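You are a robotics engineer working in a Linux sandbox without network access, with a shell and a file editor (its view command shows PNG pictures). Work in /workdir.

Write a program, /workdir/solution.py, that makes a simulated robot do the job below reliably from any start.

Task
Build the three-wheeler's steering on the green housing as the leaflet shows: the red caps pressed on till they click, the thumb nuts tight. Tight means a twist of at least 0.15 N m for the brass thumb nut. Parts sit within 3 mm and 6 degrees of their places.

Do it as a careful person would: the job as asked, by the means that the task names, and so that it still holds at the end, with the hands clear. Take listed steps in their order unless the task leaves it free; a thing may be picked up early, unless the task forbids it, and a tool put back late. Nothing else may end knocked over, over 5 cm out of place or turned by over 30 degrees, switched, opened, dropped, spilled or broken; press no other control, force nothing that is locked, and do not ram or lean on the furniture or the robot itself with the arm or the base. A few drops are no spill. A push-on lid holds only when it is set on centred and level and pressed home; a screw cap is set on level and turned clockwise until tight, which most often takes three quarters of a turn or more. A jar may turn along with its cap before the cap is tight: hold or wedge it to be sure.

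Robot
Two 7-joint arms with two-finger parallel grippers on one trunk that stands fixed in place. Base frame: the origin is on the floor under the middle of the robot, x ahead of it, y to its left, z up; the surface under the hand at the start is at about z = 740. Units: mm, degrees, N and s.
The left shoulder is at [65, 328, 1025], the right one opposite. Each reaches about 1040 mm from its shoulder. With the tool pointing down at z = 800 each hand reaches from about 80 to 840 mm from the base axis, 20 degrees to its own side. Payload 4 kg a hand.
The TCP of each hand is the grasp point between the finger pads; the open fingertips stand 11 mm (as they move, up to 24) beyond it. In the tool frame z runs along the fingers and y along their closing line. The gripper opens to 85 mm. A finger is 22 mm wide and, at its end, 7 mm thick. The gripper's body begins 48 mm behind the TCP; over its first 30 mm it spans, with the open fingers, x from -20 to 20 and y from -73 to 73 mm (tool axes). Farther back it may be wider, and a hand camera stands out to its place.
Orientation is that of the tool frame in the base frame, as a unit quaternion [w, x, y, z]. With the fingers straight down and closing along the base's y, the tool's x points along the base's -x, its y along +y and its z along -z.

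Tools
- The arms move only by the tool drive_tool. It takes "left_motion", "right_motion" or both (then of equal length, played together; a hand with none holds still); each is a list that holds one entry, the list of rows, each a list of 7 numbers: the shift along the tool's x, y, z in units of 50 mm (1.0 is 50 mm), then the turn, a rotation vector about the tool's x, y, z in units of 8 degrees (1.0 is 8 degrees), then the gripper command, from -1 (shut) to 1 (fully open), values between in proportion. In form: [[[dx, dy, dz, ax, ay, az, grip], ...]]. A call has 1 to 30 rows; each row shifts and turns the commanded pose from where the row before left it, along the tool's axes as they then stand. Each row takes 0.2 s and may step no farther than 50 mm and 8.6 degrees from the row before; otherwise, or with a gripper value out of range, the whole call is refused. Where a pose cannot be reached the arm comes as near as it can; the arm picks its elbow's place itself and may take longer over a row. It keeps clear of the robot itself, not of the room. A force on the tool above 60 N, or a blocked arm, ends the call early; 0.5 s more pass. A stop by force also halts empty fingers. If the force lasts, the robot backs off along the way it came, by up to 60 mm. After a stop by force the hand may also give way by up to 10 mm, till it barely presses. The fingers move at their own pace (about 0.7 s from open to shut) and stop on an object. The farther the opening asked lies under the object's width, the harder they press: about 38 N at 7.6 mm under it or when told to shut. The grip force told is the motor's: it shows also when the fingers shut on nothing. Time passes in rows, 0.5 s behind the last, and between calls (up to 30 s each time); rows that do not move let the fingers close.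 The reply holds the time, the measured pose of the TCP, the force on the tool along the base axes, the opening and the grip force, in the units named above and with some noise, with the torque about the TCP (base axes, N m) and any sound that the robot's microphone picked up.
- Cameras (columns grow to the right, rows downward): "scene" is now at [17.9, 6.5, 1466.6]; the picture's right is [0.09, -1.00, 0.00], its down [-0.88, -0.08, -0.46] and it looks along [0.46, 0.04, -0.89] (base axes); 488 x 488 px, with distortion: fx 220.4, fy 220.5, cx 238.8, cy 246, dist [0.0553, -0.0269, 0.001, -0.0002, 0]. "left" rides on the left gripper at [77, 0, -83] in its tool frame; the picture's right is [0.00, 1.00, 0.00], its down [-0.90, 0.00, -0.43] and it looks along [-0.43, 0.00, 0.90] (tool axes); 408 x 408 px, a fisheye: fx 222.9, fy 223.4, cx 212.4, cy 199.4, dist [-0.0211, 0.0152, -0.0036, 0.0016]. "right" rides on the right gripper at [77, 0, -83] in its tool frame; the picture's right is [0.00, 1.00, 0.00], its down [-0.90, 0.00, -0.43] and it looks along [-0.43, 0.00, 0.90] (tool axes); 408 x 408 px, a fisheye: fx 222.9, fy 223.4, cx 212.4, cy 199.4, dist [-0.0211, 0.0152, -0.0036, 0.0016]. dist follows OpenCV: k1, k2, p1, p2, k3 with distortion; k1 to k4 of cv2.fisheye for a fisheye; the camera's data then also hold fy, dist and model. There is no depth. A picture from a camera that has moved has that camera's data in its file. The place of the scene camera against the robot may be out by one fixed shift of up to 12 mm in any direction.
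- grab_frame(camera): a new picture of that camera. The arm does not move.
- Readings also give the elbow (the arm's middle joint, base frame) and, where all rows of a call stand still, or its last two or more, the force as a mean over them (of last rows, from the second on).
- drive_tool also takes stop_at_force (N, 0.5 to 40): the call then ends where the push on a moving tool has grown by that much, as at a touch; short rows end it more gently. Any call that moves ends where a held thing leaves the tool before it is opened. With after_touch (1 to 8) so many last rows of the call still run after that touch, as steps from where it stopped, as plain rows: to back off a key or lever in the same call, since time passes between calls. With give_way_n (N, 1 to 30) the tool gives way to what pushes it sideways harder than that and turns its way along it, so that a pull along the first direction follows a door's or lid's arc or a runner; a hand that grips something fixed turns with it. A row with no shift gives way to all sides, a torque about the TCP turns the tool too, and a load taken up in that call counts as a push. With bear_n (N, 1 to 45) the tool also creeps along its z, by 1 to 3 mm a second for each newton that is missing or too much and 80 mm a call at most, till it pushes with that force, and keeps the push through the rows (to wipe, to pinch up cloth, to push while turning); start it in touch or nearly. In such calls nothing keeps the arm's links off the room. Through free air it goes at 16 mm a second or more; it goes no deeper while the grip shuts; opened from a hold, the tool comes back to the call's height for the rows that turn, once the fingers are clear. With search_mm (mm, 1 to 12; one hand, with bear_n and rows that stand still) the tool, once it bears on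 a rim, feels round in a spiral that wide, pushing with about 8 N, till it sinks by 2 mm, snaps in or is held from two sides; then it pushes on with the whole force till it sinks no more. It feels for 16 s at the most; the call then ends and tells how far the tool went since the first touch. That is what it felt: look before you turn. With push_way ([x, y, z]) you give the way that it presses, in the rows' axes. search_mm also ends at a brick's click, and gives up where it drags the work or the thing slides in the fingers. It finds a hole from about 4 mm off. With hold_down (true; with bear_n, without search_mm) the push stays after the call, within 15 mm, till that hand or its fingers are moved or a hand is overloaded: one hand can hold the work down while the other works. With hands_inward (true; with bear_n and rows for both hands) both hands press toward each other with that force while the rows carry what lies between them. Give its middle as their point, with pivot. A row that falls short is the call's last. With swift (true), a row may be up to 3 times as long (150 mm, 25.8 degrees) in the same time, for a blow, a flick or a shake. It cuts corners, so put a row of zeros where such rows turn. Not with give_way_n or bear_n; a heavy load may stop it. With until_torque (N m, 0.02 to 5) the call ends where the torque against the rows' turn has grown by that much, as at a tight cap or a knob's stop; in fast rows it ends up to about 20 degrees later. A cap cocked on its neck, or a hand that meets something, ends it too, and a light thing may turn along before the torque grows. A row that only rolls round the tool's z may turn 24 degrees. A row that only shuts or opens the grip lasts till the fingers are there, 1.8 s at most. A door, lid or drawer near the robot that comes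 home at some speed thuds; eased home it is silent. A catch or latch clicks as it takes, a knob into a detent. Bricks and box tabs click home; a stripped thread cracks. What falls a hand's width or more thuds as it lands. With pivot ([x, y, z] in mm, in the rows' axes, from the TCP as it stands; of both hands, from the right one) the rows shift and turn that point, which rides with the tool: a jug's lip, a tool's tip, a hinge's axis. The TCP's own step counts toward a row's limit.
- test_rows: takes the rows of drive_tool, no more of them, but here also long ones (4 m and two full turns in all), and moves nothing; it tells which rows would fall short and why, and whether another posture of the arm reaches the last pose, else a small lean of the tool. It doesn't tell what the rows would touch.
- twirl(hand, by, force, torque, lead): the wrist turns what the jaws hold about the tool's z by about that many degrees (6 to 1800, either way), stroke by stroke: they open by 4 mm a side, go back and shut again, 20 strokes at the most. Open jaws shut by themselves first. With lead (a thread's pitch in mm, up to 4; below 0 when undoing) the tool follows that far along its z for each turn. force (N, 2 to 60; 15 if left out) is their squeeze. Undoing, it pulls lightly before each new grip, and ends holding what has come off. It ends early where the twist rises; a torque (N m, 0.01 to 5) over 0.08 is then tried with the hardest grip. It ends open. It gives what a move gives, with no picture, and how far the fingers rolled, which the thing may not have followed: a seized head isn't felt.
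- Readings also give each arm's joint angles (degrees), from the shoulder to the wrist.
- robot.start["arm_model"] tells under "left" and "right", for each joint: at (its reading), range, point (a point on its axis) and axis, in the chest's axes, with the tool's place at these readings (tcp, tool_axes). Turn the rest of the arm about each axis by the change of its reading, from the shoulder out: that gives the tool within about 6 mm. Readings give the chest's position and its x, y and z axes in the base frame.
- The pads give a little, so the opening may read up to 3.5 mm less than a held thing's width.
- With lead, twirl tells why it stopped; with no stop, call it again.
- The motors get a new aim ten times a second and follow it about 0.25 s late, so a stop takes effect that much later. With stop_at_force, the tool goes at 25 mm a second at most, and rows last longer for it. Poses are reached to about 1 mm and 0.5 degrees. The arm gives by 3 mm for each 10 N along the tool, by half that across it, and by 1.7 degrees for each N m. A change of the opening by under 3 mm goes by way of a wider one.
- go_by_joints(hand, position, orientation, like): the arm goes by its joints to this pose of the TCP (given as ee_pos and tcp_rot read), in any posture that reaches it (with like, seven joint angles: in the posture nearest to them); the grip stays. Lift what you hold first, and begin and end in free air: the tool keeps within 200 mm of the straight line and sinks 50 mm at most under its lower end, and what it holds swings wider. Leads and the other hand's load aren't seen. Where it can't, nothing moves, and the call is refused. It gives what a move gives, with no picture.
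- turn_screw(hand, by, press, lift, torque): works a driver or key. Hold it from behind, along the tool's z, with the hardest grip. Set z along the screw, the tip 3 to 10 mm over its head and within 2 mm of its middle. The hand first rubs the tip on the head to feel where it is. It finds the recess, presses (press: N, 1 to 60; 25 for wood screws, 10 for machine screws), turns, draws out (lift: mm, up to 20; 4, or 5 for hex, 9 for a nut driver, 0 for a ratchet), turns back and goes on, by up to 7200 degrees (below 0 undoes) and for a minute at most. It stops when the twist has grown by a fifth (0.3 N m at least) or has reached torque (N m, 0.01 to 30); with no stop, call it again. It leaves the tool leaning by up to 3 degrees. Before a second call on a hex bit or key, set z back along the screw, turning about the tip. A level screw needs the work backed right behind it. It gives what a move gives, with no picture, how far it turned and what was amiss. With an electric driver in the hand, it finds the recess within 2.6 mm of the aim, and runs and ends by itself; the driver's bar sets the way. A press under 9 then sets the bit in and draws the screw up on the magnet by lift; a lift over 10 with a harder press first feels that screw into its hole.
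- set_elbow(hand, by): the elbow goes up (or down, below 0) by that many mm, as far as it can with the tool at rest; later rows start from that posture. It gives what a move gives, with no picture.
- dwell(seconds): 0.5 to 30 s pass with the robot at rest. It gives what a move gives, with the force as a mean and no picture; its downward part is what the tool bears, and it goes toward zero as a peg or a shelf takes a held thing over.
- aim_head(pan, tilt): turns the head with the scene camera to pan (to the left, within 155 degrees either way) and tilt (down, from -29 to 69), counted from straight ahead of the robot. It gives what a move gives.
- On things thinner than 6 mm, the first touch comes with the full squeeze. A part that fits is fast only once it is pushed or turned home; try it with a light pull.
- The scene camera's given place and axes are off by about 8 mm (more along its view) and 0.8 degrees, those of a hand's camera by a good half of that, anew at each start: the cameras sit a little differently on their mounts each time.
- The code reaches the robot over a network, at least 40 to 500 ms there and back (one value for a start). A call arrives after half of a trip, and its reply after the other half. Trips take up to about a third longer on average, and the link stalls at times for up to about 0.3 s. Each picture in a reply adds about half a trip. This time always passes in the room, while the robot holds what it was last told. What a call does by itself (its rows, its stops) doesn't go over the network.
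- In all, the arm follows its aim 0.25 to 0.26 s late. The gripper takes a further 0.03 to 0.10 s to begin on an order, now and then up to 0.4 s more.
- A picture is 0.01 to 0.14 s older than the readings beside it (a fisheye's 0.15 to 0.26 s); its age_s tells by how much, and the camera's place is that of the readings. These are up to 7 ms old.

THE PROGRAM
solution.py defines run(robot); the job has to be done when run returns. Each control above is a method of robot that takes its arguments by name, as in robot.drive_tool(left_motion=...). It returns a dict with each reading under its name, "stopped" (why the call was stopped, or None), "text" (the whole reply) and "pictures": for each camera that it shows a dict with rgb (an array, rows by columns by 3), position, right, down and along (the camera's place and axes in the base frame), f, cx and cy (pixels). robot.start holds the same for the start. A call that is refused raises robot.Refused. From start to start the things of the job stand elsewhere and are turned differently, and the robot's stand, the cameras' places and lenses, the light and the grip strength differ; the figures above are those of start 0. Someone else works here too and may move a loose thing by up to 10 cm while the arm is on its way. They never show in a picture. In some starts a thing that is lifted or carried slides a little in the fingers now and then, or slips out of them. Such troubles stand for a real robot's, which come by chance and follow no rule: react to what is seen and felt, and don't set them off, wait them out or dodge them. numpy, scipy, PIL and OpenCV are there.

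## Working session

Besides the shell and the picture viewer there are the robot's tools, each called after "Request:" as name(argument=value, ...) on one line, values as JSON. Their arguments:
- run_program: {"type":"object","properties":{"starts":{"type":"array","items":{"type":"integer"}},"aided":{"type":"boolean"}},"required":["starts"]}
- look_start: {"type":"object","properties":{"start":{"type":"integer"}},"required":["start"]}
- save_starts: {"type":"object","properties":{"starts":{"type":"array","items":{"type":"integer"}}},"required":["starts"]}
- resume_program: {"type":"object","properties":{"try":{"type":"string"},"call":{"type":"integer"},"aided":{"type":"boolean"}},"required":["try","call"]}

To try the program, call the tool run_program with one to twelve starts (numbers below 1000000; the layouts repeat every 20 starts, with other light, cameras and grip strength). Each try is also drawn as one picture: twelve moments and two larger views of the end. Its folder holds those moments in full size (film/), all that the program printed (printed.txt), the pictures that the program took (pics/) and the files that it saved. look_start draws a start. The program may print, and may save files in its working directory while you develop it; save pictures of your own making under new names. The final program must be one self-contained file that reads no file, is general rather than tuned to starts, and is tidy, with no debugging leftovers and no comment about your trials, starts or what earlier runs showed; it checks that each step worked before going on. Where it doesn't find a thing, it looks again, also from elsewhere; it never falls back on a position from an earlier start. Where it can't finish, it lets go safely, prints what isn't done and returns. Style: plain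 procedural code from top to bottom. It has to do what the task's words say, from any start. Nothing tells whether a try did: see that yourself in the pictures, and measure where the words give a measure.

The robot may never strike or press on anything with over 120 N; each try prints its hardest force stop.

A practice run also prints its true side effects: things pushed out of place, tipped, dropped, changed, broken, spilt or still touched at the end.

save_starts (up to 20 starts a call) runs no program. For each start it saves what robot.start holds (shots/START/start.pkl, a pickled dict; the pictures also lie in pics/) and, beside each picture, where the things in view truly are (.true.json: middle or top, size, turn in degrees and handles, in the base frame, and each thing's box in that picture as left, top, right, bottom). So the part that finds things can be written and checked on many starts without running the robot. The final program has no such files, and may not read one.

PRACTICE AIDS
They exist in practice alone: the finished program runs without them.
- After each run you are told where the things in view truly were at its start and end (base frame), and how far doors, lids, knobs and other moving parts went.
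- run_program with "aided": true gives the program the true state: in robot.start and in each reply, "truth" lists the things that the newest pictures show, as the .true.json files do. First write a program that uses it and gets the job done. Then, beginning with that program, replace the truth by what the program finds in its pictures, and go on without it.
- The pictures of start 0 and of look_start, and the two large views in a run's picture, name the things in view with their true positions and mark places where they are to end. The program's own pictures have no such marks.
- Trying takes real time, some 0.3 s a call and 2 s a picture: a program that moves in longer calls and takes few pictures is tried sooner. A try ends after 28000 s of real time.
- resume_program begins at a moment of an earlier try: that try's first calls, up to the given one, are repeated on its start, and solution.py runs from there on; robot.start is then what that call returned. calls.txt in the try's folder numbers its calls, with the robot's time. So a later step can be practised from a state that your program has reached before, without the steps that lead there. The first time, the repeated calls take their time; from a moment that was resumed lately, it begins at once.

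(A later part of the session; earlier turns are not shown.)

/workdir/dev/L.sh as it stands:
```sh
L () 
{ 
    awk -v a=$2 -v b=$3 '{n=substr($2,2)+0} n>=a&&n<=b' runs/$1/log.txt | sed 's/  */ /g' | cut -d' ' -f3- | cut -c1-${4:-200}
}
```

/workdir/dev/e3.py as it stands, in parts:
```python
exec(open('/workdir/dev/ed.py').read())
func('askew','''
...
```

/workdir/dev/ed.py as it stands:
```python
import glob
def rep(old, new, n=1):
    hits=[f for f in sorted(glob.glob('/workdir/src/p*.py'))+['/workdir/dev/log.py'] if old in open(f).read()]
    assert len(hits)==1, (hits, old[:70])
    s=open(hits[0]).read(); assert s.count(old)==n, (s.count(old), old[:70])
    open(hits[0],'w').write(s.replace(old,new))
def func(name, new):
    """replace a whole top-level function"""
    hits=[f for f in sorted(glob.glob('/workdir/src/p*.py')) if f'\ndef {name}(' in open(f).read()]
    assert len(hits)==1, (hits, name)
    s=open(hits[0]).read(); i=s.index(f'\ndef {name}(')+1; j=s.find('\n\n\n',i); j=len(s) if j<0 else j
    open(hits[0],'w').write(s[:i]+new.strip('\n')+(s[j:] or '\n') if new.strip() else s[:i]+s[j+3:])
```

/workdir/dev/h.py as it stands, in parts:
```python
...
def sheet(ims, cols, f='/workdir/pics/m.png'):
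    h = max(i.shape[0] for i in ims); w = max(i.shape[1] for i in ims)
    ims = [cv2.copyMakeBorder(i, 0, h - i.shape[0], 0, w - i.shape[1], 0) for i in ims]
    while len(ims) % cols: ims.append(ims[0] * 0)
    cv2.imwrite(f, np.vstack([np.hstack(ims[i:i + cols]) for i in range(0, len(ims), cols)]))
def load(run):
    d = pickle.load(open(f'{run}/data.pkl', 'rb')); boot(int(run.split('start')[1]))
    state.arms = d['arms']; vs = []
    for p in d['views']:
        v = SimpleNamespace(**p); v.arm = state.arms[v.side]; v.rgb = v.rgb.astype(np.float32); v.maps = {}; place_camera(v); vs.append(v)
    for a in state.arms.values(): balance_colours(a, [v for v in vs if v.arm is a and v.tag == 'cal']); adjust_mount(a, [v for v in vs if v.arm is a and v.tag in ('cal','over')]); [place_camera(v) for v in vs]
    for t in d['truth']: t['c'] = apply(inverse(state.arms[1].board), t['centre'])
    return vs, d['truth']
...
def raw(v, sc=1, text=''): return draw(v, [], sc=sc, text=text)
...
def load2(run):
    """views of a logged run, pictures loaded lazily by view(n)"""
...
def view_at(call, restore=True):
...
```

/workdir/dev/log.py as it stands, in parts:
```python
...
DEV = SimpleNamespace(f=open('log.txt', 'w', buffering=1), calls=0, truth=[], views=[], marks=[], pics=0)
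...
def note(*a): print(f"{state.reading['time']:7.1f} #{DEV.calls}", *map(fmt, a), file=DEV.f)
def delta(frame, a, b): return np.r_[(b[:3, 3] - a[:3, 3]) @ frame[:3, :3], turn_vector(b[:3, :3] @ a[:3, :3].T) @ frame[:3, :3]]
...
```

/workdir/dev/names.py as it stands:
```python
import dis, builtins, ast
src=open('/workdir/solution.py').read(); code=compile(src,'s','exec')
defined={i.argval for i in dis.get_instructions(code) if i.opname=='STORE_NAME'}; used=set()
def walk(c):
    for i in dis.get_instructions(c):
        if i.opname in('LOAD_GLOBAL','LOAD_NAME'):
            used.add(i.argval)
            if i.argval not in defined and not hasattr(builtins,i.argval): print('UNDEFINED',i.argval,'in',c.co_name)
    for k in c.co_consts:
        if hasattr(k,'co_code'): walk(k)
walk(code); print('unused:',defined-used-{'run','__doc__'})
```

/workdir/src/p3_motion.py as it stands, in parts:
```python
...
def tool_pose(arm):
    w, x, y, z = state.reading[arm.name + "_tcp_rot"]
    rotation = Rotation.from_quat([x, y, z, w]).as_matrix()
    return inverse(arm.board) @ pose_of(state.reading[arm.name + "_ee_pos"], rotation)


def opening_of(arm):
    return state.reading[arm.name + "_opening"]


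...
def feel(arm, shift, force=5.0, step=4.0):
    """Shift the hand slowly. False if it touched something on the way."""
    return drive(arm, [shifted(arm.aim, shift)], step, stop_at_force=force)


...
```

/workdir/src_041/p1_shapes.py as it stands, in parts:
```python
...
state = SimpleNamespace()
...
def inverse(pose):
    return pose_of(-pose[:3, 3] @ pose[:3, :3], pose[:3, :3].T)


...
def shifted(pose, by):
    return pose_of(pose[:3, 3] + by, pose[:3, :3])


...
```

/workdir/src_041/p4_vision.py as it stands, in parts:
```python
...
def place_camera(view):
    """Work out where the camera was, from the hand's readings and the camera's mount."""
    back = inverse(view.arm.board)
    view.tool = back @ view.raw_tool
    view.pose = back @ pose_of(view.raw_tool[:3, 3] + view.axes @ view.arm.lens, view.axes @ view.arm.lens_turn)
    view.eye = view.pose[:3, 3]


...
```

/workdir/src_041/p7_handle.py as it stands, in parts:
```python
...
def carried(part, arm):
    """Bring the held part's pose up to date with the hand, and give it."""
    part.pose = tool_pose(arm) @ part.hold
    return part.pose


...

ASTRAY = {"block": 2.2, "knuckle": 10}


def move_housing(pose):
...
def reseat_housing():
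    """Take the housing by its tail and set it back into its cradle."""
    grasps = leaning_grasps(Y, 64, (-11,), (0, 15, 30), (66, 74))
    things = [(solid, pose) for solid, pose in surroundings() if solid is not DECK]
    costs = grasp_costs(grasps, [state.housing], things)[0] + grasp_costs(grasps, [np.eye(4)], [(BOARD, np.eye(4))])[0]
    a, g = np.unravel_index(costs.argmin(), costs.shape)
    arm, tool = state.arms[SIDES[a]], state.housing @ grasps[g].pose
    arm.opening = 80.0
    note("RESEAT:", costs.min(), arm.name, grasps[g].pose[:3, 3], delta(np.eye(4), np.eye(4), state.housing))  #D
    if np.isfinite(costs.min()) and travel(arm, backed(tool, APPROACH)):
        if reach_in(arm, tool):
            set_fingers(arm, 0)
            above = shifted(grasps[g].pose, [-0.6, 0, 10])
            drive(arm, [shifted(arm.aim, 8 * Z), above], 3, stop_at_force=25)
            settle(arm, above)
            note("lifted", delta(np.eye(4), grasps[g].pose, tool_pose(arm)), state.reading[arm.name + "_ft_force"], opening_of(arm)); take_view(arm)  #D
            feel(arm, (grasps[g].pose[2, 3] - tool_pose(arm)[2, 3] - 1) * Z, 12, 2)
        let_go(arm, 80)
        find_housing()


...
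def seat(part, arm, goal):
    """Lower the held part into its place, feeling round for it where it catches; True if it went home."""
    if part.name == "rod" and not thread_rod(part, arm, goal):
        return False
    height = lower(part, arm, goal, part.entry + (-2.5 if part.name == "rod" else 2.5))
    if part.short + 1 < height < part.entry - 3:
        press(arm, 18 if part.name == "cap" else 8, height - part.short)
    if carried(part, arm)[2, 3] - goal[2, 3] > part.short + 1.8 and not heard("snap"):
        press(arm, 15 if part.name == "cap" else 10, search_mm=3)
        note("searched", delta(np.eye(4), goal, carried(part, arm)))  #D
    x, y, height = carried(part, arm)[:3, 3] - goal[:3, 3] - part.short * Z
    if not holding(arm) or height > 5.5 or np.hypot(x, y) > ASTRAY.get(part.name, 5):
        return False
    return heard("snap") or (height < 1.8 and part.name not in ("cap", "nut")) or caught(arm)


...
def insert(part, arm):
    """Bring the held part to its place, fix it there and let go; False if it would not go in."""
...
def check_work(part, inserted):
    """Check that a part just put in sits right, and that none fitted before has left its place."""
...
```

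View /workdir/pics/m.png

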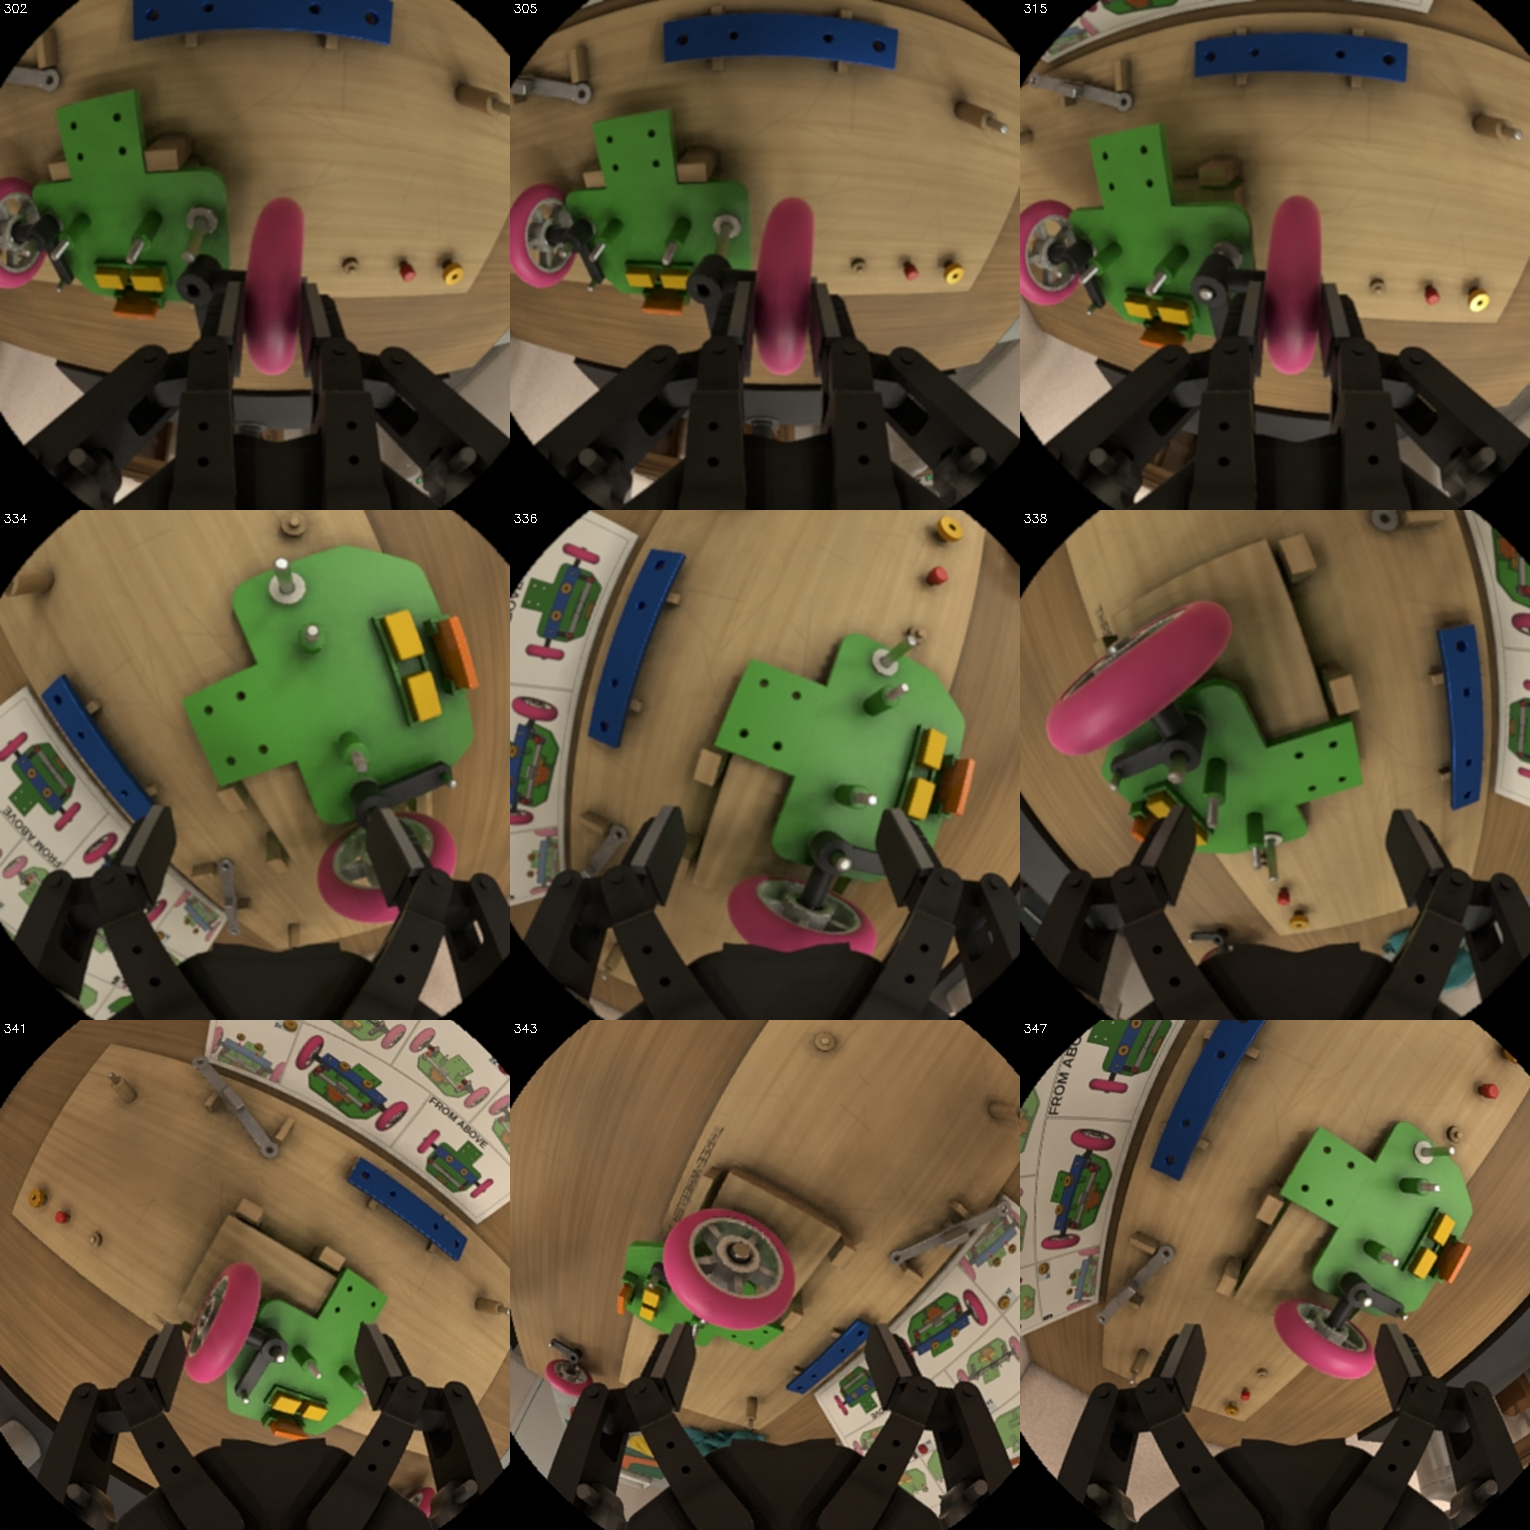

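```bash
cd /workdir; export OMP_NUM_THREADS=1 OPENBLAS_NUM_THREADS=1; cat > /tmp/a.py <<'E'
exec(open('/workdir/dev/h.py').read())
load2('041_start208')
ims=[raw(view_at(c),sc=1.25,text=str(view_at(c).call)) for c in (454,456,458,461,463,479,484,486,488)]
sheet(ims,3)
E
python3 /tmp/a.py; cat dev/t_resume2.py; cat dev/t_stale.py; cat build.sh; cat runs/041_start208/printed.txt
```

```text
def take_stock():
    d = pickle.load(open(RESUME, 'rb'))
    now = state.robot.start['time']
    call = min((l.split() for l in open(RESUME.replace('data.pkl', 'calls.txt'))), key=lambda w: abs(float(w[1]) - now))[0]
    v = [v for v in d['views'] if v['call'] <= int(call) + 1][-1]
    state.arms, state.cloth, state.housing = d['arms'], d['cloth'], v['housing']; DEV.calls = int(call)
    for k, (p, pose) in enumerate(zip(state.parts, v['poses'])): p.pose, p.fitted = pose, k < FITTED
    for arm in state.arms.values(): arm.aim, arm.opening = tool_pose(arm), opening_of(arm)
    state.housing_seen = False
    return True
def make_arm(*a): return None
RESUME = '/workdir/runs/030_start148/data.pkl'; FITTED = 5
_attempt = attempt
def attempt(part):
    if part.name == 'cap': return False
    return _attempt(part)
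def take_stock():
    d = pickle.load(open('/workdir/runs/035_start166/cp1.pkl', 'rb'))
    state.arms, state.cloth, state.housing = d['arms'], d['cloth'], d['housing']; DEV.calls = 107
    for p, (pose, fitted) in zip(state.parts, d['parts']): p.pose, p.fitted = pose, fitted
    for arm in state.arms.values(): arm.aim, arm.opening = tool_pose(arm), opening_of(arm)
    return True
def make_arm(*a): return None
_attempt = attempt
def attempt(part):
    if part.name == 'cap': return False
    return _attempt(part)
#!/bin/bash
# build.sh        -> development build with logging; build.sh final -> clean program
cd /workdir
if [ "$1" = final ]; then cat src/p*.py | grep -v '#D$' > solution.py; else cat src/p*.py dev/log.py $2 > solution.py; fi
python3 -m py_compile solution.py && wc -l solution.py; python3 dev/names.py; rm -rf __pycache__
The steering is built.
```

View /workdir/pics/m.png

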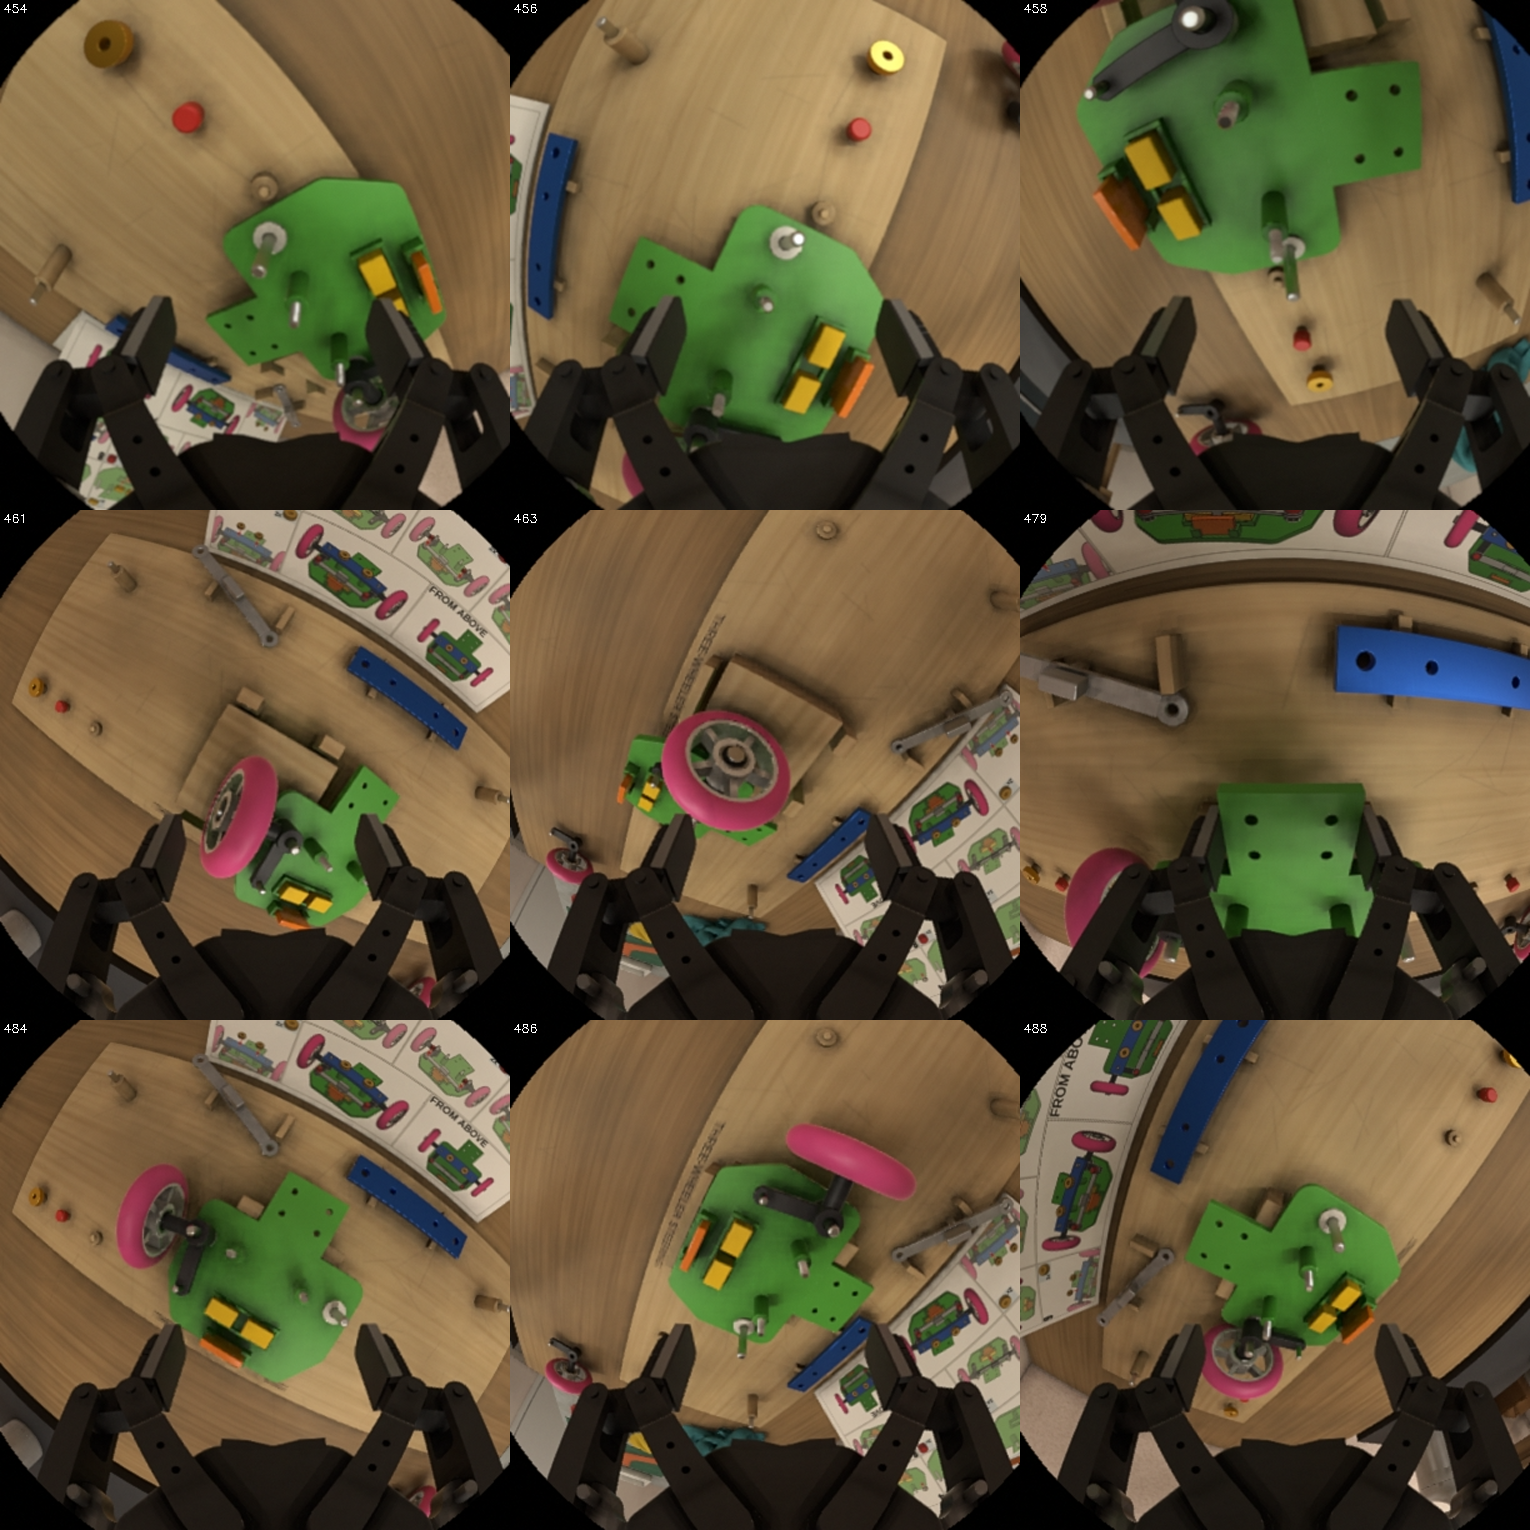

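```bash
cd /workdir; export OMP_NUM_THREADS=1 OPENBLAS_NUM_THREADS=1
cat > /tmp/e.py <<'E'
exec(open('dev/ed.py').read())
rep('''ASTRAY = {"block": 2.2, "knuckle": 10}
''','''ASTRAY = {"block": 2.2, "knuckle": 10}
ALOFT = {"knuckle": 27}
''')
rep('''    """Lower the held part into its place, feeling round for it where it catches; True if it went home."""
''','''    """Lower the held part into its place, feeling round for it where it catches; True if it may be let go there.

    That goes also for a knuckle that sticks part way down its kingpin: pulled up, it would take the housing along.
    """
''')
rep('''height > 5.5 or np.hypot''','''height > ALOFT.get(part.name, 5.5) or np.hypot''')
E
python3 /tmp/e.py
cat > dev/t_jam.py <<'E'

RESUME = '/workdir/runs/041_start208/data.pkl'; FITTED = 6
def take_stock():
    global lower, press, travel, aim_for
    d = pickle.load(open(RESUME, 'rb'))
    n = [v['call'] for v in d['views']].index(305); v = d['views'][n]
    m = [m for m in d['marks'] if m['n'] == n][-1]
    state.arms, state.cloth, state.housing = d['arms'], d['cloth'], m['housing']; DEV.calls = 313
    for k, (p, pose) in enumerate(zip(state.parts, m['poses'])): p.pose, p.fitted = pose, k < FITTED
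    for arm in state.arms.values(): arm.aim, arm.opening = tool_pose(arm), opening_of(arm)
    state.housing_seen = True
    part, arm = state.parts[6], state.arms[-1]; arm.opening = 0
    w = SimpleNamespace(**v); w.arm = arm; w.maps = {}; place_camera(w)
    part.hold = inverse(w.tool) @ part.pose
    note('resumed', delta(np.eye(4), state.housing @ part.goal, carried(part, arm)))
    keep = lower, press, travel, aim_for
    def once(*a, **k):
        global lower, press, travel, aim_for
        if 'search_mm' in k: lower, press, travel, aim_for = keep
    lower, press, travel, aim_for = (lambda *a: 16.2), once, (lambda *a: True), (lambda *a: state.housing @ part.goal)
    ok = insert(part, arm); note('inserted', ok)
    if ok: check_work(part, ok)
    return True
def make_arm(*a): return None
_attempt = attempt
def attempt(part):
    if part.name == 'cap': return False
    return _attempt(part)
E
./build.sh dev dev/t_jam.py
```

```text
2327 solution.py
UNDEFINED travel in travel
UNDEFINED travel in look
UNDEFINED travel in pick
UNDEFINED travel in push
UNDEFINED travel in put_down
UNDEFINED travel in reseat_housing
UNDEFINED lower in thread_rod
UNDEFINED lower in seat
UNDEFINED press in seat
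UNDEFINED press in seat
UNDEFINED press in click_home
UNDEFINED press in tighten
UNDEFINED travel in insert
UNDEFINED aim_for in insert
UNDEFINED press in swing_home
UNDEFINED travel in free_hands
UNDEFINED lower in take_stock
UNDEFINED press in take_stock
UNDEFINED travel in take_stock
UNDEFINED aim_for in take_stock
unused: {'copy', 'os'}
```

Request:
resume_program(try="041_start208", call=313)

```text
start 208: the program ran to its end; ended at 764 s after 70 calls; force stops 0; side effects: none; picture: runs/042_start208/film.png
truly, at the start (base frame, mm): white nylon bush middle [516.0, 281.0, 762.0], turned -90.0 degrees; pink wheel knuckle middle [646.0, 302.0, 782.0], turned -11.0 degrees; yellow return block middle [724.0, 446.0, 760.0], turned 115.0 degrees; white nylon bush middle [516.0, -109.0, 762.0], turned -90.0 degrees; pink wheel knuckle middle [768.0, -277.0, 776.0], turned 39.0 degrees; yellow return block middle [653.0, -28.0, 760.0], turned -16.0 degrees; silver track rod middle [727.0, 211.0, 770.0], turned 66.0 degrees; blue clamp plate middle [726.0, -19.0, 766.0], turned -90.0 degrees; orange reflector middle [497.0, 8.0, 766.0], turned -170.0 degrees; red push-on cap middle [516.0, 341.0, 766.0], turned 90.0 degrees; brass thumb nut middle [516.0, 401.0, 766.0], turned 90.0 degrees; red push-on cap middle [516.0, -169.0, 766.0], turned 90.0 degrees; brass thumb nut middle [516.0, -229.0, 766.0], turned 90.0 degrees; green steering housing middle [588.0, 86.0, 811.0], turned -90.0 degrees; steering board middle [616.0, 86.0, 776.0], turned -90.0 degrees
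truly, at the end (base frame, mm): pink wheel knuckle middle [582.0, 178.0, 807.0], turned -91.0 degrees; yellow return block middle [536.0, 103.0, 800.0], turned 91.0 degrees; pink wheel knuckle middle [583.0, -7.0, 807.0], turned -90.0 degrees; yellow return block middle [537.0, 66.0, 800.0], turned 91.0 degrees; silver track rod middle [536.0, 86.0, 812.0], turned 91.0 degrees; blue clamp plate middle [726.0, -19.0, 766.0], turned -90.0 degrees; orange reflector middle [509.0, 84.0, 806.0], turned -89.0 degrees; red push-on cap middle [516.0, 341.0, 766.0], turned 90.0 degrees; brass thumb nut middle [516.0, 401.0, 766.0], turned 90.0 degrees; red push-on cap middle [516.0, -169.0, 766.0], turned 90.0 degrees; brass thumb nut middle [516.0, -229.0, 766.0], turned 90.0 degrees; green steering housing middle [588.0, 85.0, 811.0], turned -89.0 degrees; red towel middle [425.0, -659.0, 759.0], its own corners [[329.0, -710.0, 758.0], [354.0, -578.0, 743.0], [364.0, -581.0, 758.0], [449.0, -731.0, 781.0]], 29% lying open; steering board middle [616.0, 86.0, 776.0], turned -90.0 degrees
Not fitted: cap, cap, plate, nut, nut
```

```bash
cd /workdir; source dev/L.sh; L 042_start208 0 2000 170 | grep -v "elbow\|wallroom" | head -40
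```

```text
#313 resumed [-0.8 -3.9 7.1 -0.2 -0.5 2. ]
#313 searched [-0.8 -3.9 7.1 -0.2 -0.5 2. ]
#315 caught True
#317 inserted True
#325 housing 0.83 275.97 [ 0.5 -1. 0. 0. 0. 0.4]
#325 sits 0.64 218.46 [-0.5 0.7 -0.2 1.9 -0.1 1.3]
#331 housing 0.82 296.24 [-0.2 -0.2 0. 0. 0. 0.4]
#331 DOUBT: knuckle True
#331 checkpoint 7
#331 ===== rod 0.00
#340 examined rod [140.3 124.8 -20.9] True
#340 ? rod [140.9 124.1 -20.6] tilt 14 [ 0.1 -0.2 1. ]
#340 MOVE left 28 plain cost 0.73 stand 0 tool [ 0.2 0.1 -1. ] rest None
#342 recheck 0.65 45.25 [-0.1 0.4 0. ]
#348 gripped 28.10 28 [-0. -0.7 -0.8]
#350 hold 0.90 98.23 [ 0.1 1. 2. -0.9 4.2 0.4] slid 0.90 99.69 [-0.2 0.9 2.4 -1. 4.4 0.3]
#352 housing 0.80 90.78 [ 0.3 -0.5 0. 0. 0. 0.5]
#352 hold 0.80 79.05 [-0.4 0.1 0.5 0. -0.8 0.1] slid 0.81 81.43 [-0.5 0.1 0.6 0. -0.8 0.1]
#352 knuckle 0.58 [-1.1 -0.1 -2.1 -0.2 0.9 -0.9]
#352 pin [-50.6 68.8 31.6] 0.48 9.28 [-50.4 68.8 31.6]
#352 knuckle 0.59 [-0.7 0.5 -0.3 2. -0.1 1.2]
#352 pin [-50.8 -69.5 32.6] 0.59 22.68 [-50.4 -69.3 32.6]
#358 lowered [-0.6 0.5 -2.8 -0.2 0.1 0.1] [0.3, -0.4, 0.0] False
#363 levelled [ 0.4 1.1 11.5 0.2 -0. -0.1] [-1.0, 0.1, -0.7] [-0.02, 0.02, 0.05] False
#369 lowered [-0.3 0.2 -1.1 0.3 -0. -0.2] [-0.2, 0.0, 0.9] True
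#379 housing 0.89 313.25 [-0.1 -0.4 0. 0. 0. 0.5]
#379 sits 0.79 193.51 [-0. 0.9 -0. -0.2 -0.5 0.3]
#379 ? rod [-50.1 0. 20.6] tilt 1 [ 0. -0. 1.]
#379 checkpoint 8
#383 END cpu 5.19
```

```bash
cd /workdir; export OMP_NUM_THREADS=1 OPENBLAS_NUM_THREADS=1; 
cat > /tmp/e.py <<'E'
exec(open('dev/ed.py').read())
rep('''    """Take the housing by its tail and set it back into its cradle."""''','''    """Take the housing by its tail and set it back into its cradle, feeling for it in case the board has shifted."""''')
rep('''            feel(arm, (grasps[g].pose[2, 3] - tool_pose(arm)[2, 3] - 1) * Z, 12, 2)
''','''            feel(arm, (grasps[g].pose[2, 3] - tool_pose(arm)[2, 3] - 1) * Z, 8, 2)
            note("landed", delta(np.eye(4), grasps[g].pose, tool_pose(arm)), state.reading[arm.name + "_ft_force"], state.reading["stopped"])  #D
            if tool_pose(arm)[2, 3] > grasps[g].pose[2, 3] + 2:
                press(arm, 6, search_mm=6)
                note("felt", delta(np.eye(4), grasps[g].pose, tool_pose(arm)), state.reading[arm.name + "_ft_force"], state.reading["stopped"])  #D
''')
E
python3 /tmp/e.py
sed "s#030_start148/data.pkl'; FITTED = 5#041_start208/data.pkl'; FITTED = 6#; s/part.name == 'cap'/part.name == 'rod'/" dev/t_resume2.py > dev/t_reseat.py
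./build.sh dev dev/t_reseat.py
```

```text
2320 solution.py
unused: {'os', 'copy'}
```

Request:
resume_program(try="041_start208", call=458)

```text
start 208: the program ran to its end; ended at 2054 s after 493 calls; force stops 1, the hardest at 63 N; side effects: none; picture: runs/043_start208/film.png
truly, at the start (base frame, mm): white nylon bush middle [516.0, 281.0, 762.0], turned -90.0 degrees; pink wheel knuckle middle [646.0, 302.0, 782.0], turned -11.0 degrees; yellow return block middle [724.0, 446.0, 760.0], turned 115.0 degrees; white nylon bush middle [516.0, -109.0, 762.0], turned -90.0 degrees; pink wheel knuckle middle [768.0, -277.0, 776.0], turned 39.0 degrees; yellow return block middle [653.0, -28.0, 760.0], turned -16.0 degrees; silver track rod middle [727.0, 211.0, 770.0], turned 66.0 degrees; blue clamp plate middle [726.0, -19.0, 766.0], turned -90.0 degrees; orange reflector middle [497.0, 8.0, 766.0], turned -170.0 degrees; red push-on cap middle [516.0, 341.0, 766.0], turned 90.0 degrees; brass thumb nut middle [516.0, 401.0, 766.0], turned 90.0 degrees; red push-on cap middle [516.0, -169.0, 766.0], turned 90.0 degrees; brass thumb nut middle [516.0, -229.0, 766.0], turned 90.0 degrees; green steering housing middle [588.0, 86.0, 811.0], turned -90.0 degrees; steering board middle [616.0, 86.0, 776.0], turned -90.0 degrees
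truly, at the end (base frame, mm): pink wheel knuckle middle [579.0, 180.0, 807.0], turned -82.0 degrees; yellow return block middle [536.0, 106.0, 800.0], turned 90.0 degrees; white nylon bush middle [587.0, 21.0, 794.0], turned -31.0 degrees; pink wheel knuckle middle [583.0, -4.0, 807.0], turned -89.0 degrees; yellow return block middle [537.0, 70.0, 800.0], turned 90.0 degrees; silver track rod middle [727.0, 214.0, 770.0], turned 66.0 degrees; blue clamp plate middle [726.0, -16.0, 766.0], turned -90.0 degrees; orange reflector middle [509.0, 88.0, 806.0], turned -90.0 degrees; red push-on cap middle [516.0, 344.0, 766.0], turned 90.0 degrees; brass thumb nut middle [516.0, 404.0, 766.0], turned 90.0 degrees; red push-on cap middle [516.0, -166.0, 766.0], turned 90.0 degrees; brass thumb nut middle [516.0, -226.0, 766.0], turned 90.0 degrees; green steering housing middle [588.0, 89.0, 811.0], turned -90.0 degrees; red towel middle [425.0, -659.0, 759.0], its own corners [[329.0, -710.0, 758.0], [354.0, -578.0, 743.0], [364.0, -581.0, 758.0], [449.0, -731.0, 781.0]], 29% lying open; steering board middle [616.0, 89.0, 776.0], turned -90.0 degrees
Not fitted: rod, cap, cap, plate, nut, nut
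```

```bash
cd /workdir; source dev/L.sh; L 043_start208 0 2000 330 | grep -v "elbow\|wallroom" | head -60
```

```text
#463 checkpoint 6
#463 ===== knuckle -68.00
#470 HOUSING: 0.04 0.08 [ 5.8 -28. 0. 0. 0. 1.5]
#470 HOUSING: 0.04 0.08 [ 8.2 -30.2 -2. 2.5 2.1 -1.1]
#470 housing 0.04 -244.53 [ 4.5 -0.3 0. 0. 0. 2.1]
#470 housing 0.80 181.31 [-48.1 -90.4 -6.8 17.1 1.2 -0.1]
#470 RESEAT: inf left [64.5 0. 10.1] [-48.1 -90.4 -6.8 17.1 1.2 -0.1]
#470 RESEAT: inf left [64.5 0. 10.1] [-48.1 -90.4 -6.8 17.1 1.2 -0.1]
#470 RESEAT: inf left [64.5 0. 10.1] [-48.1 -90.4 -6.8 17.1 1.2 -0.1]
#485 examined knuckle [-215.7 -400.3 -8.1] False
#495 SEARCH: right overview [(np.float64(0.54), array([-253.3, -192.9, -44.9]))]
#510 examined knuckle [-265.6 -226.6 -10.9] True
#510 ? knuckle [-266.2 -210.5 -21.9] tilt 37 [ 0.1 -0.6 0.8]
#510 MOVE right 24 deep cost 1.26 stand 0 tool [-0.3 -0.5 -0.8] rest None
#512 recheck 0.66 56.05 [-0.7 -0.5 0. ]
#520 gripped 23.90 24 [0.5 0.1 0.1]
#522 hold 0.75 89.70 [ 0.6 0.7 -0.1 0.3 -0.2 0.2] slid 0.75 88.18 [ 0.6 0.6 -0.1 0.3 -0. 0.3]
#524 housing 0.84 86.24 [-47.2 -92.1 -6.8 17.1 1.1 -0.6]
#524 hold 0.69 67.20 [-0.6 -0. 0.6 -0.3 -0.8 0. ] slid 0.69 67.67 [-0.8 -0.1 0.8 -0.2 -0.9 0.1]
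#530 lowered [ 1.4 -1. 42.4 0.2 -0.1 -0.1] [1.3, -1.3, 0.5] True
#531 searched [ 7.4 9.5 39. 6.9 3.8 -3.7]
#533 HOUSING: 0.64 0.68 [-49.6 -88.1 -6.8 17.1 0.7 -2.8]
#533 HOUSING: 0.64 0.72 [-48.6 -90.3 -5.3 15.7 1.4 -1.9]
#533 housing 0.64 43.43 [-49.2 -88.9 -6.8 17.1 0.8 -2.2]
#533 hold 0.56 38.16 [ 0.4 0.1 -0. -0.1 -0.2 0.4] slid 0.58 43.32 [ 0.4 0.2 -0.1 -0.1 -0.2 0.5]
#537 lowered [ 0.7 2. 43.4 0.5 -0.2 0.2] [0.3, 1.2, -0.2] True
#538 searched [ 3.9 5.8 40.7 6.5 3.6 -1. ]
#540 housing 0.80 80.49 [-47.6 -90.8 -6.8 17.1 1.1 -0.5]
#540 hold 0.62 50.77 [-0.5 -0.1 0.2 0. -0.6 -0.3] slid 0.62 52.48 [-0.5 -0. 0.1 0. -0.7 -0.3]
#545 lowered [ 1.9 -3.1 41.5 -0.3 -0.1 0. ] [0.2, -1.0, 0.3] True
#546 searched [ 1.6 -4.2 40.6 -0.1 -0.8 1.6]
#548 housing 0.82 84.37 [-48.1 -90.9 -6.8 17.1 1.1 -0.3]
#548 hold 0.65 59.36 [ 0.1 0.1 0.1 -0.2 0.6 -0.1] slid 0.68 63.96 [-0.1 0.1 0.3 -0.2 0.7 -0. ]
#554 lowered [ 1.9 -1. 42. 0.1 0.1 -0.3] [1.2, -0.6, 0.6] True
#555 searched [ 6.6 8.8 39.4 7.2 4.1 -3.7]
#557 housing 0.79 73.84 [-48. -90.7 -6.8 17.1 1.1 -0.2]
#557 hold 0.56 38.43 [ 0.5 -0. -0.3 0.1 -0.2 0.3] slid 0.58 42.22 [ 0.2 -0.2 -0. 0.3 0.7 0.4]
#563 lowered [ 1.7 -1.3 42. 0.1 0.1 0.1] [0.5, -1.3, 0.7] True
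#564 searched [ 5.9 8.7 39.4 7.2 3. -3. ]
#567 set down [-215.1 -367.9 -45. ] 1.05
#581 examined knuckle [-215.2 -400.5 -7.7] True
#587 housing 0.78 308.05 [-47.7 -88.7 -6.8 17.1 1.2 0.1]
#587 knuckle 0.70 [-0.4 2.3 -0.7 1.2 -0.2 -0.6]
#587 ? knuckle [-218.4 -380.6 -21.5] tilt 35 [ 0. -0.6 0.8]
#587 ===== knuckle -68.00
#596 HOUSING: 0.04 0.08 [-14.6 -35.3 0. 0. 0. 18.6]
#596 HOUSING: 0.04 0.10 [ -8. -35.5 -2.2 -0.5 4.2 13.2]
#596 housing 0.04 -245.78 [ 3.8 -0.7 0. 0. 0. 2. ]
#596 housing 0.82 187.46 [-48.8 -88.6 -6.5 17.5 1.1 0.5]
#596 RESEAT: inf left [64.5 0. 10.1] [-48.8 -88.6 -6.5 17.5 1.1 0.5]
#596 RESEAT: inf left [64.5 0. 10.1] [-48.8 -88.6 -6.5 17.5 1.1 0.5]
#596 RESEAT: inf left [64.5 0. 10.1] [-48.8 -88.6 -6.5 17.5 1.1 0.5]
#621 examined knuckle [-214.5 -399.9 -8.6] True
#621 examined knuckle [-214.8 -399.7 -8.1] True
#621 ? knuckle [-218.2 -380.9 -22.1] tilt 34 [ 0. -0.6 0.8]
#621 MOVE right 24 deep cost 0.74 stand 0 tool [ 0. -0.6 -0.8] rest None
#623 recheck 0.69 61.38 [-0.7 -0.4 0. ]
#632 gripped 24.20 24 [1.3 0.4 0.2]
#634 hold 0.75 88.32 [ 0.3 0.6 -0.5 0.3 -0.4 0.1] slid 0.75 88.00 [ 0.1 0.7 -0.5 0.3 -1.6 0. ]
#635 ! drive_tool [] stopped in row 15 (right hand): the held thing left the tool; the commanded pose is now th [-0.1, -0.1, -0.2] [1.2, -2.2, 0.8]
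```

```bash
cd /workdir; source dev/L.sh; L 043_start208 635 2000 300 | grep -v "elbow\|wallroom\| hold \|HOUSING\|recheck\|gripped" | cut -c1-330 | head -90
```

```text
#635 ! drive_tool [] stopped in row 15 (right hand): the held thing left the tool; the commanded pose is now th [-0.1, -0.1, -0.2] [1.2, -2.2, 0.8]
#635 TRAVEL FAILED [ -46.8 -214. 60.7] [-0. 0.3 -1. ] 23.55 4.05 [ 3.1 37.6 17.1 93.6 4.9 48.8 13.3] [12.9 38.1 0. 93.3 23.1 47.7 -3.2]
#635 LOST
#669 examined knuckle [-173.1 -196.8 -7.7] True
#669 examined knuckle [ -68.7 -215.6 5. ] True
#677 housing 0.78 314.26 [-48. -89. -6.5 17.5 1. 0.2]
#677 knuckle 0.73 [-0.6 2.1 -0.6 1.3 -0.3 -0.5]
#677 ? knuckle [-178.3 -178.9 -22. ] tilt 37 [ 0.1 -0.6 0.8]
#677 ===== knuckle -68.00
#684 housing 0.04 -244.87 [4.5 0.7 0. 0. 0. 1.6]
#684 housing 0.82 189.40 [-48.6 -88.4 -6.6 17.5 1. 0.5]
#684 RESEAT: inf left [64.5 0. 10.1] [-48.6 -88.4 -6.6 17.5 1. 0.5]
#684 RESEAT: inf left [64.5 0. 10.1] [-48.6 -88.4 -6.6 17.5 1. 0.5]
#684 RESEAT: inf left [64.5 0. 10.1] [-48.6 -88.4 -6.6 17.5 1. 0.5]
#698 examined knuckle [-173.9 -197.3 -7.8] True
#698 ? knuckle [-178.2 -178.9 -21.8] tilt 37 [ 0.1 -0.6 0.8]
#698 MOVE right 24 deep cost 1.48 stand 12 tool [-0.1 -0.6 -0.8] rest None
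#713 housing 0.85 89.14 [-47.7 -90.1 -6.6 17.5 1. 0. ]
#719 lowered [ 1.2 -0.7 41.6 -0.1 0. -0.2] [-0.1, -0.1, 0.4] True
#720 searched [ 2.5 9.4 39.9 4.5 1.1 -1.4]
#722 housing 0.85 86.04 [-48.2 -90.3 -6.6 17.5 1. 0.1]
#728 lowered [ 0.5 -0.7 41.6 -0.1 -0.1 -0.1] [1.0, -0.3, 0.0] True
#729 searched [ 7. 8.4 38.6 6.4 2. -3.9]
#731 housing 0.83 79.24 [-48. -90.5 -6.6 17.5 1. 0.1]
#737 lowered [ 1.7 -0.6 41.5 0.2 0.2 -0.1] [0.7, -0.1, 0.3] True
#738 searched [ 8.4 9.2 38.3 6.2 1.9 -3.9]
#740 housing 0.87 85.18 [-48.4 -90.8 -6.6 17.5 1. 0.2]
#746 lowered [-0.1 -0.3 41.5 -0.1 -0.1 0.1] [1.8, 0.3, 0.6] True
#747 searched [-6.7 10.2 41.7 0.8 0. 0.5]
#749 housing 0.82 86.35 [-48.1 -91.1 -6.6 17.5 1. 0.3]
#755 lowered [-0.2 -1. 40.9 -0.2 -0. 0.1] [1.3, -0.4, 1.2] True
#756 searched [-3. 10.5 39.9 0.7 0.2 -1.3]
#760 set down [-198.3 -432.1 -45.5] 0.18
#770 examined knuckle [-214.6 -403.4 -8.5] True
#776 housing 0.79 319.69 [-48.3 -89.7 -6.6 17.5 1. 0.6]
#776 knuckle 0.64 [ 0.3 2.2 -0.8 1.7 -0.3 -0.9]
#776 ? knuckle [-203.6 -419.9 -21.6] tilt 35 [ 0. -0.6 0.8]
#776 ===== knuckle -68.00
#785 housing 0.04 -244.46 [ 3.8 -1.1 0. 0. 0. 1.9]
#785 housing 0.84 195.35 [-48.7 -89.2 -6.7 17.3 1.1 0.7]
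#785 RESEAT: inf left [64.5 0. 10.1] [-48.7 -89.2 -6.7 17.3 1.1 0.7]
#785 RESEAT: inf left [64.5 0. 10.1] [-48.7 -89.2 -6.7 17.3 1.1 0.7]
#785 RESEAT: inf left [64.5 0. 10.1] [-48.7 -89.2 -6.7 17.3 1.1 0.7]
#794 examined knuckle [-216.2 -405. -8.3] True
#794 ? knuckle [-203.6 -419.9 -21.8] tilt 35 [ 0. -0.6 0.8]
#794 MOVE right 24 deep cost 0.76 stand 0 tool [-0.4 0.4 -0.8] rest None
#812 housing 0.72 57.11 [-48.7 -87.9 -6.7 17.3 1.1 0.7]
#818 lowered [ 1.1 0.4 42.5 0.3 -0.3 -0.1] [0.2, 0.6, 1.1] True
#819 searched [ 9.5 5.3 36.9 4.3 -1.1 -2.6]
#821 housing 0.73 53.25 [-48.6 -88.1 -6.7 17.3 1.1 1. ]
#827 lowered [ 1. -0.1 42.1 0.2 -0.2 -0.2] [0.0, -0.3, 1.0] True
#828 searched [ 9.4 5.1 36.7 3.9 -0.9 -2.9]
#830 housing 0.83 67.95 [-48.1 -88.1 -5.6 14.5 2.2 0.7]
#836 lowered [ 0.1 -0.2 36. 0.3 -0.3 -0. ] [0.5, -0.6, -0.4] True
#837 searched [-5.4 9. 35.3 0.8 -0.5 0.8]
#839 housing 0.79 72.07 [-48.7 -92.8 -5.6 14.5 2.1 -0.1]
#845 lowered [ 0.6 -0.6 35.2 0.7 -0.1 -0. ] [1.8, 1.0, -0.3] True
#846 searched [ 9.5 -0.2 27.5 0.6 -0.5 1.8]
#848 housing 0.76 61.83 [-48.9 -99.6 -5.6 14.5 2. -1.3]
#852 lowered [ 1.1 -0.3 35.4 -0.1 -0. 0.3] [-0.1, -0.3, 0.9] True
#853 searched [ 2.4 -2.7 35.4 7.2 -0.3 1.3]
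#856 set down [-232.3 -368.2 -42.9] 0.46
#874 examined knuckle [-215.1 -399.4 -8.6] True
#884 housing 0.80 324.00 [-48.4 -98.8 -8.1 15.6 0.4 -2.3]
#884 knuckle 0.49 [-0.8 1.4 -0.2 0.9 -0.1 4.9]
#884 ? knuckle [-222.5 -380. -19.7] tilt 55 [-0.6 -0.6 0.6]
#884 ===== knuckle -68.00
#891 housing 0.02 -260.84 [3.7 1.9 0. 0. 0. 2.4]
#891 housing 0.82 183.79 [-49.5 -99. -8.5 16.4 0.1 -1.7]
#891 RESEAT: 8.93 left [66. 0. 7.] [-49.5 -99. -8.5 16.4 0.1 -1.7]
#907 lifted [-0.5 0.5 9.9 0.2 -0. -0.3] [0.6, 0.0, -5.3] 64.00
#909 landed [-0. -0.4 6.6 -0.1 0.3 -0.5] [-0.8, 0.9, -1.9] stopped in row 6 (left hand): the force on the tool changed by as much as was asked; the commanded pose now lies on the row's line, as far along as the tool got
#910 felt [ 0.7 2.7 -0.1 0.3 2.2 0.1] [-1.1, 0.1, -2.0] stopped in row 3 (left hand): it sank and bears again, or is held from two sides; the commanded pose is now the measured one
#918 housing 0.87 335.18 [0.2 2.7 0. 0. 0. 0.3]
#927 examined knuckle [-214.7 -399.1 -8.2] True
#927 ? knuckle [-222.2 -380.3 -20.5] tilt 54 [-0.6 -0.6 0.6]
#927 MOVE right 24 deep cost 1.06 stand 0 tool [-0.3 -0.6 -0.7] rest None
#940 housing 0.88 86.13 [0.8 2.6 0. 0. 0. 0.2]
#946 lowered [-0.1 -0.1 -0.8 0.2 -0.1 0. ] [-0.1, -0.2, 0.1] True
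#954 housing 0.81 268.34 [0.8 2.4 0. 0. 0. 0.2]
#954 sits 0.64 215.73 [-0.5 0.7 -0.1 2. -0.2 0.6]
#954 ? knuckle [ -2.6 -90. 15. ] tilt 2 [0. 0. 1.]
#954 checkpoint 7
#956 END cpu 55.41
```

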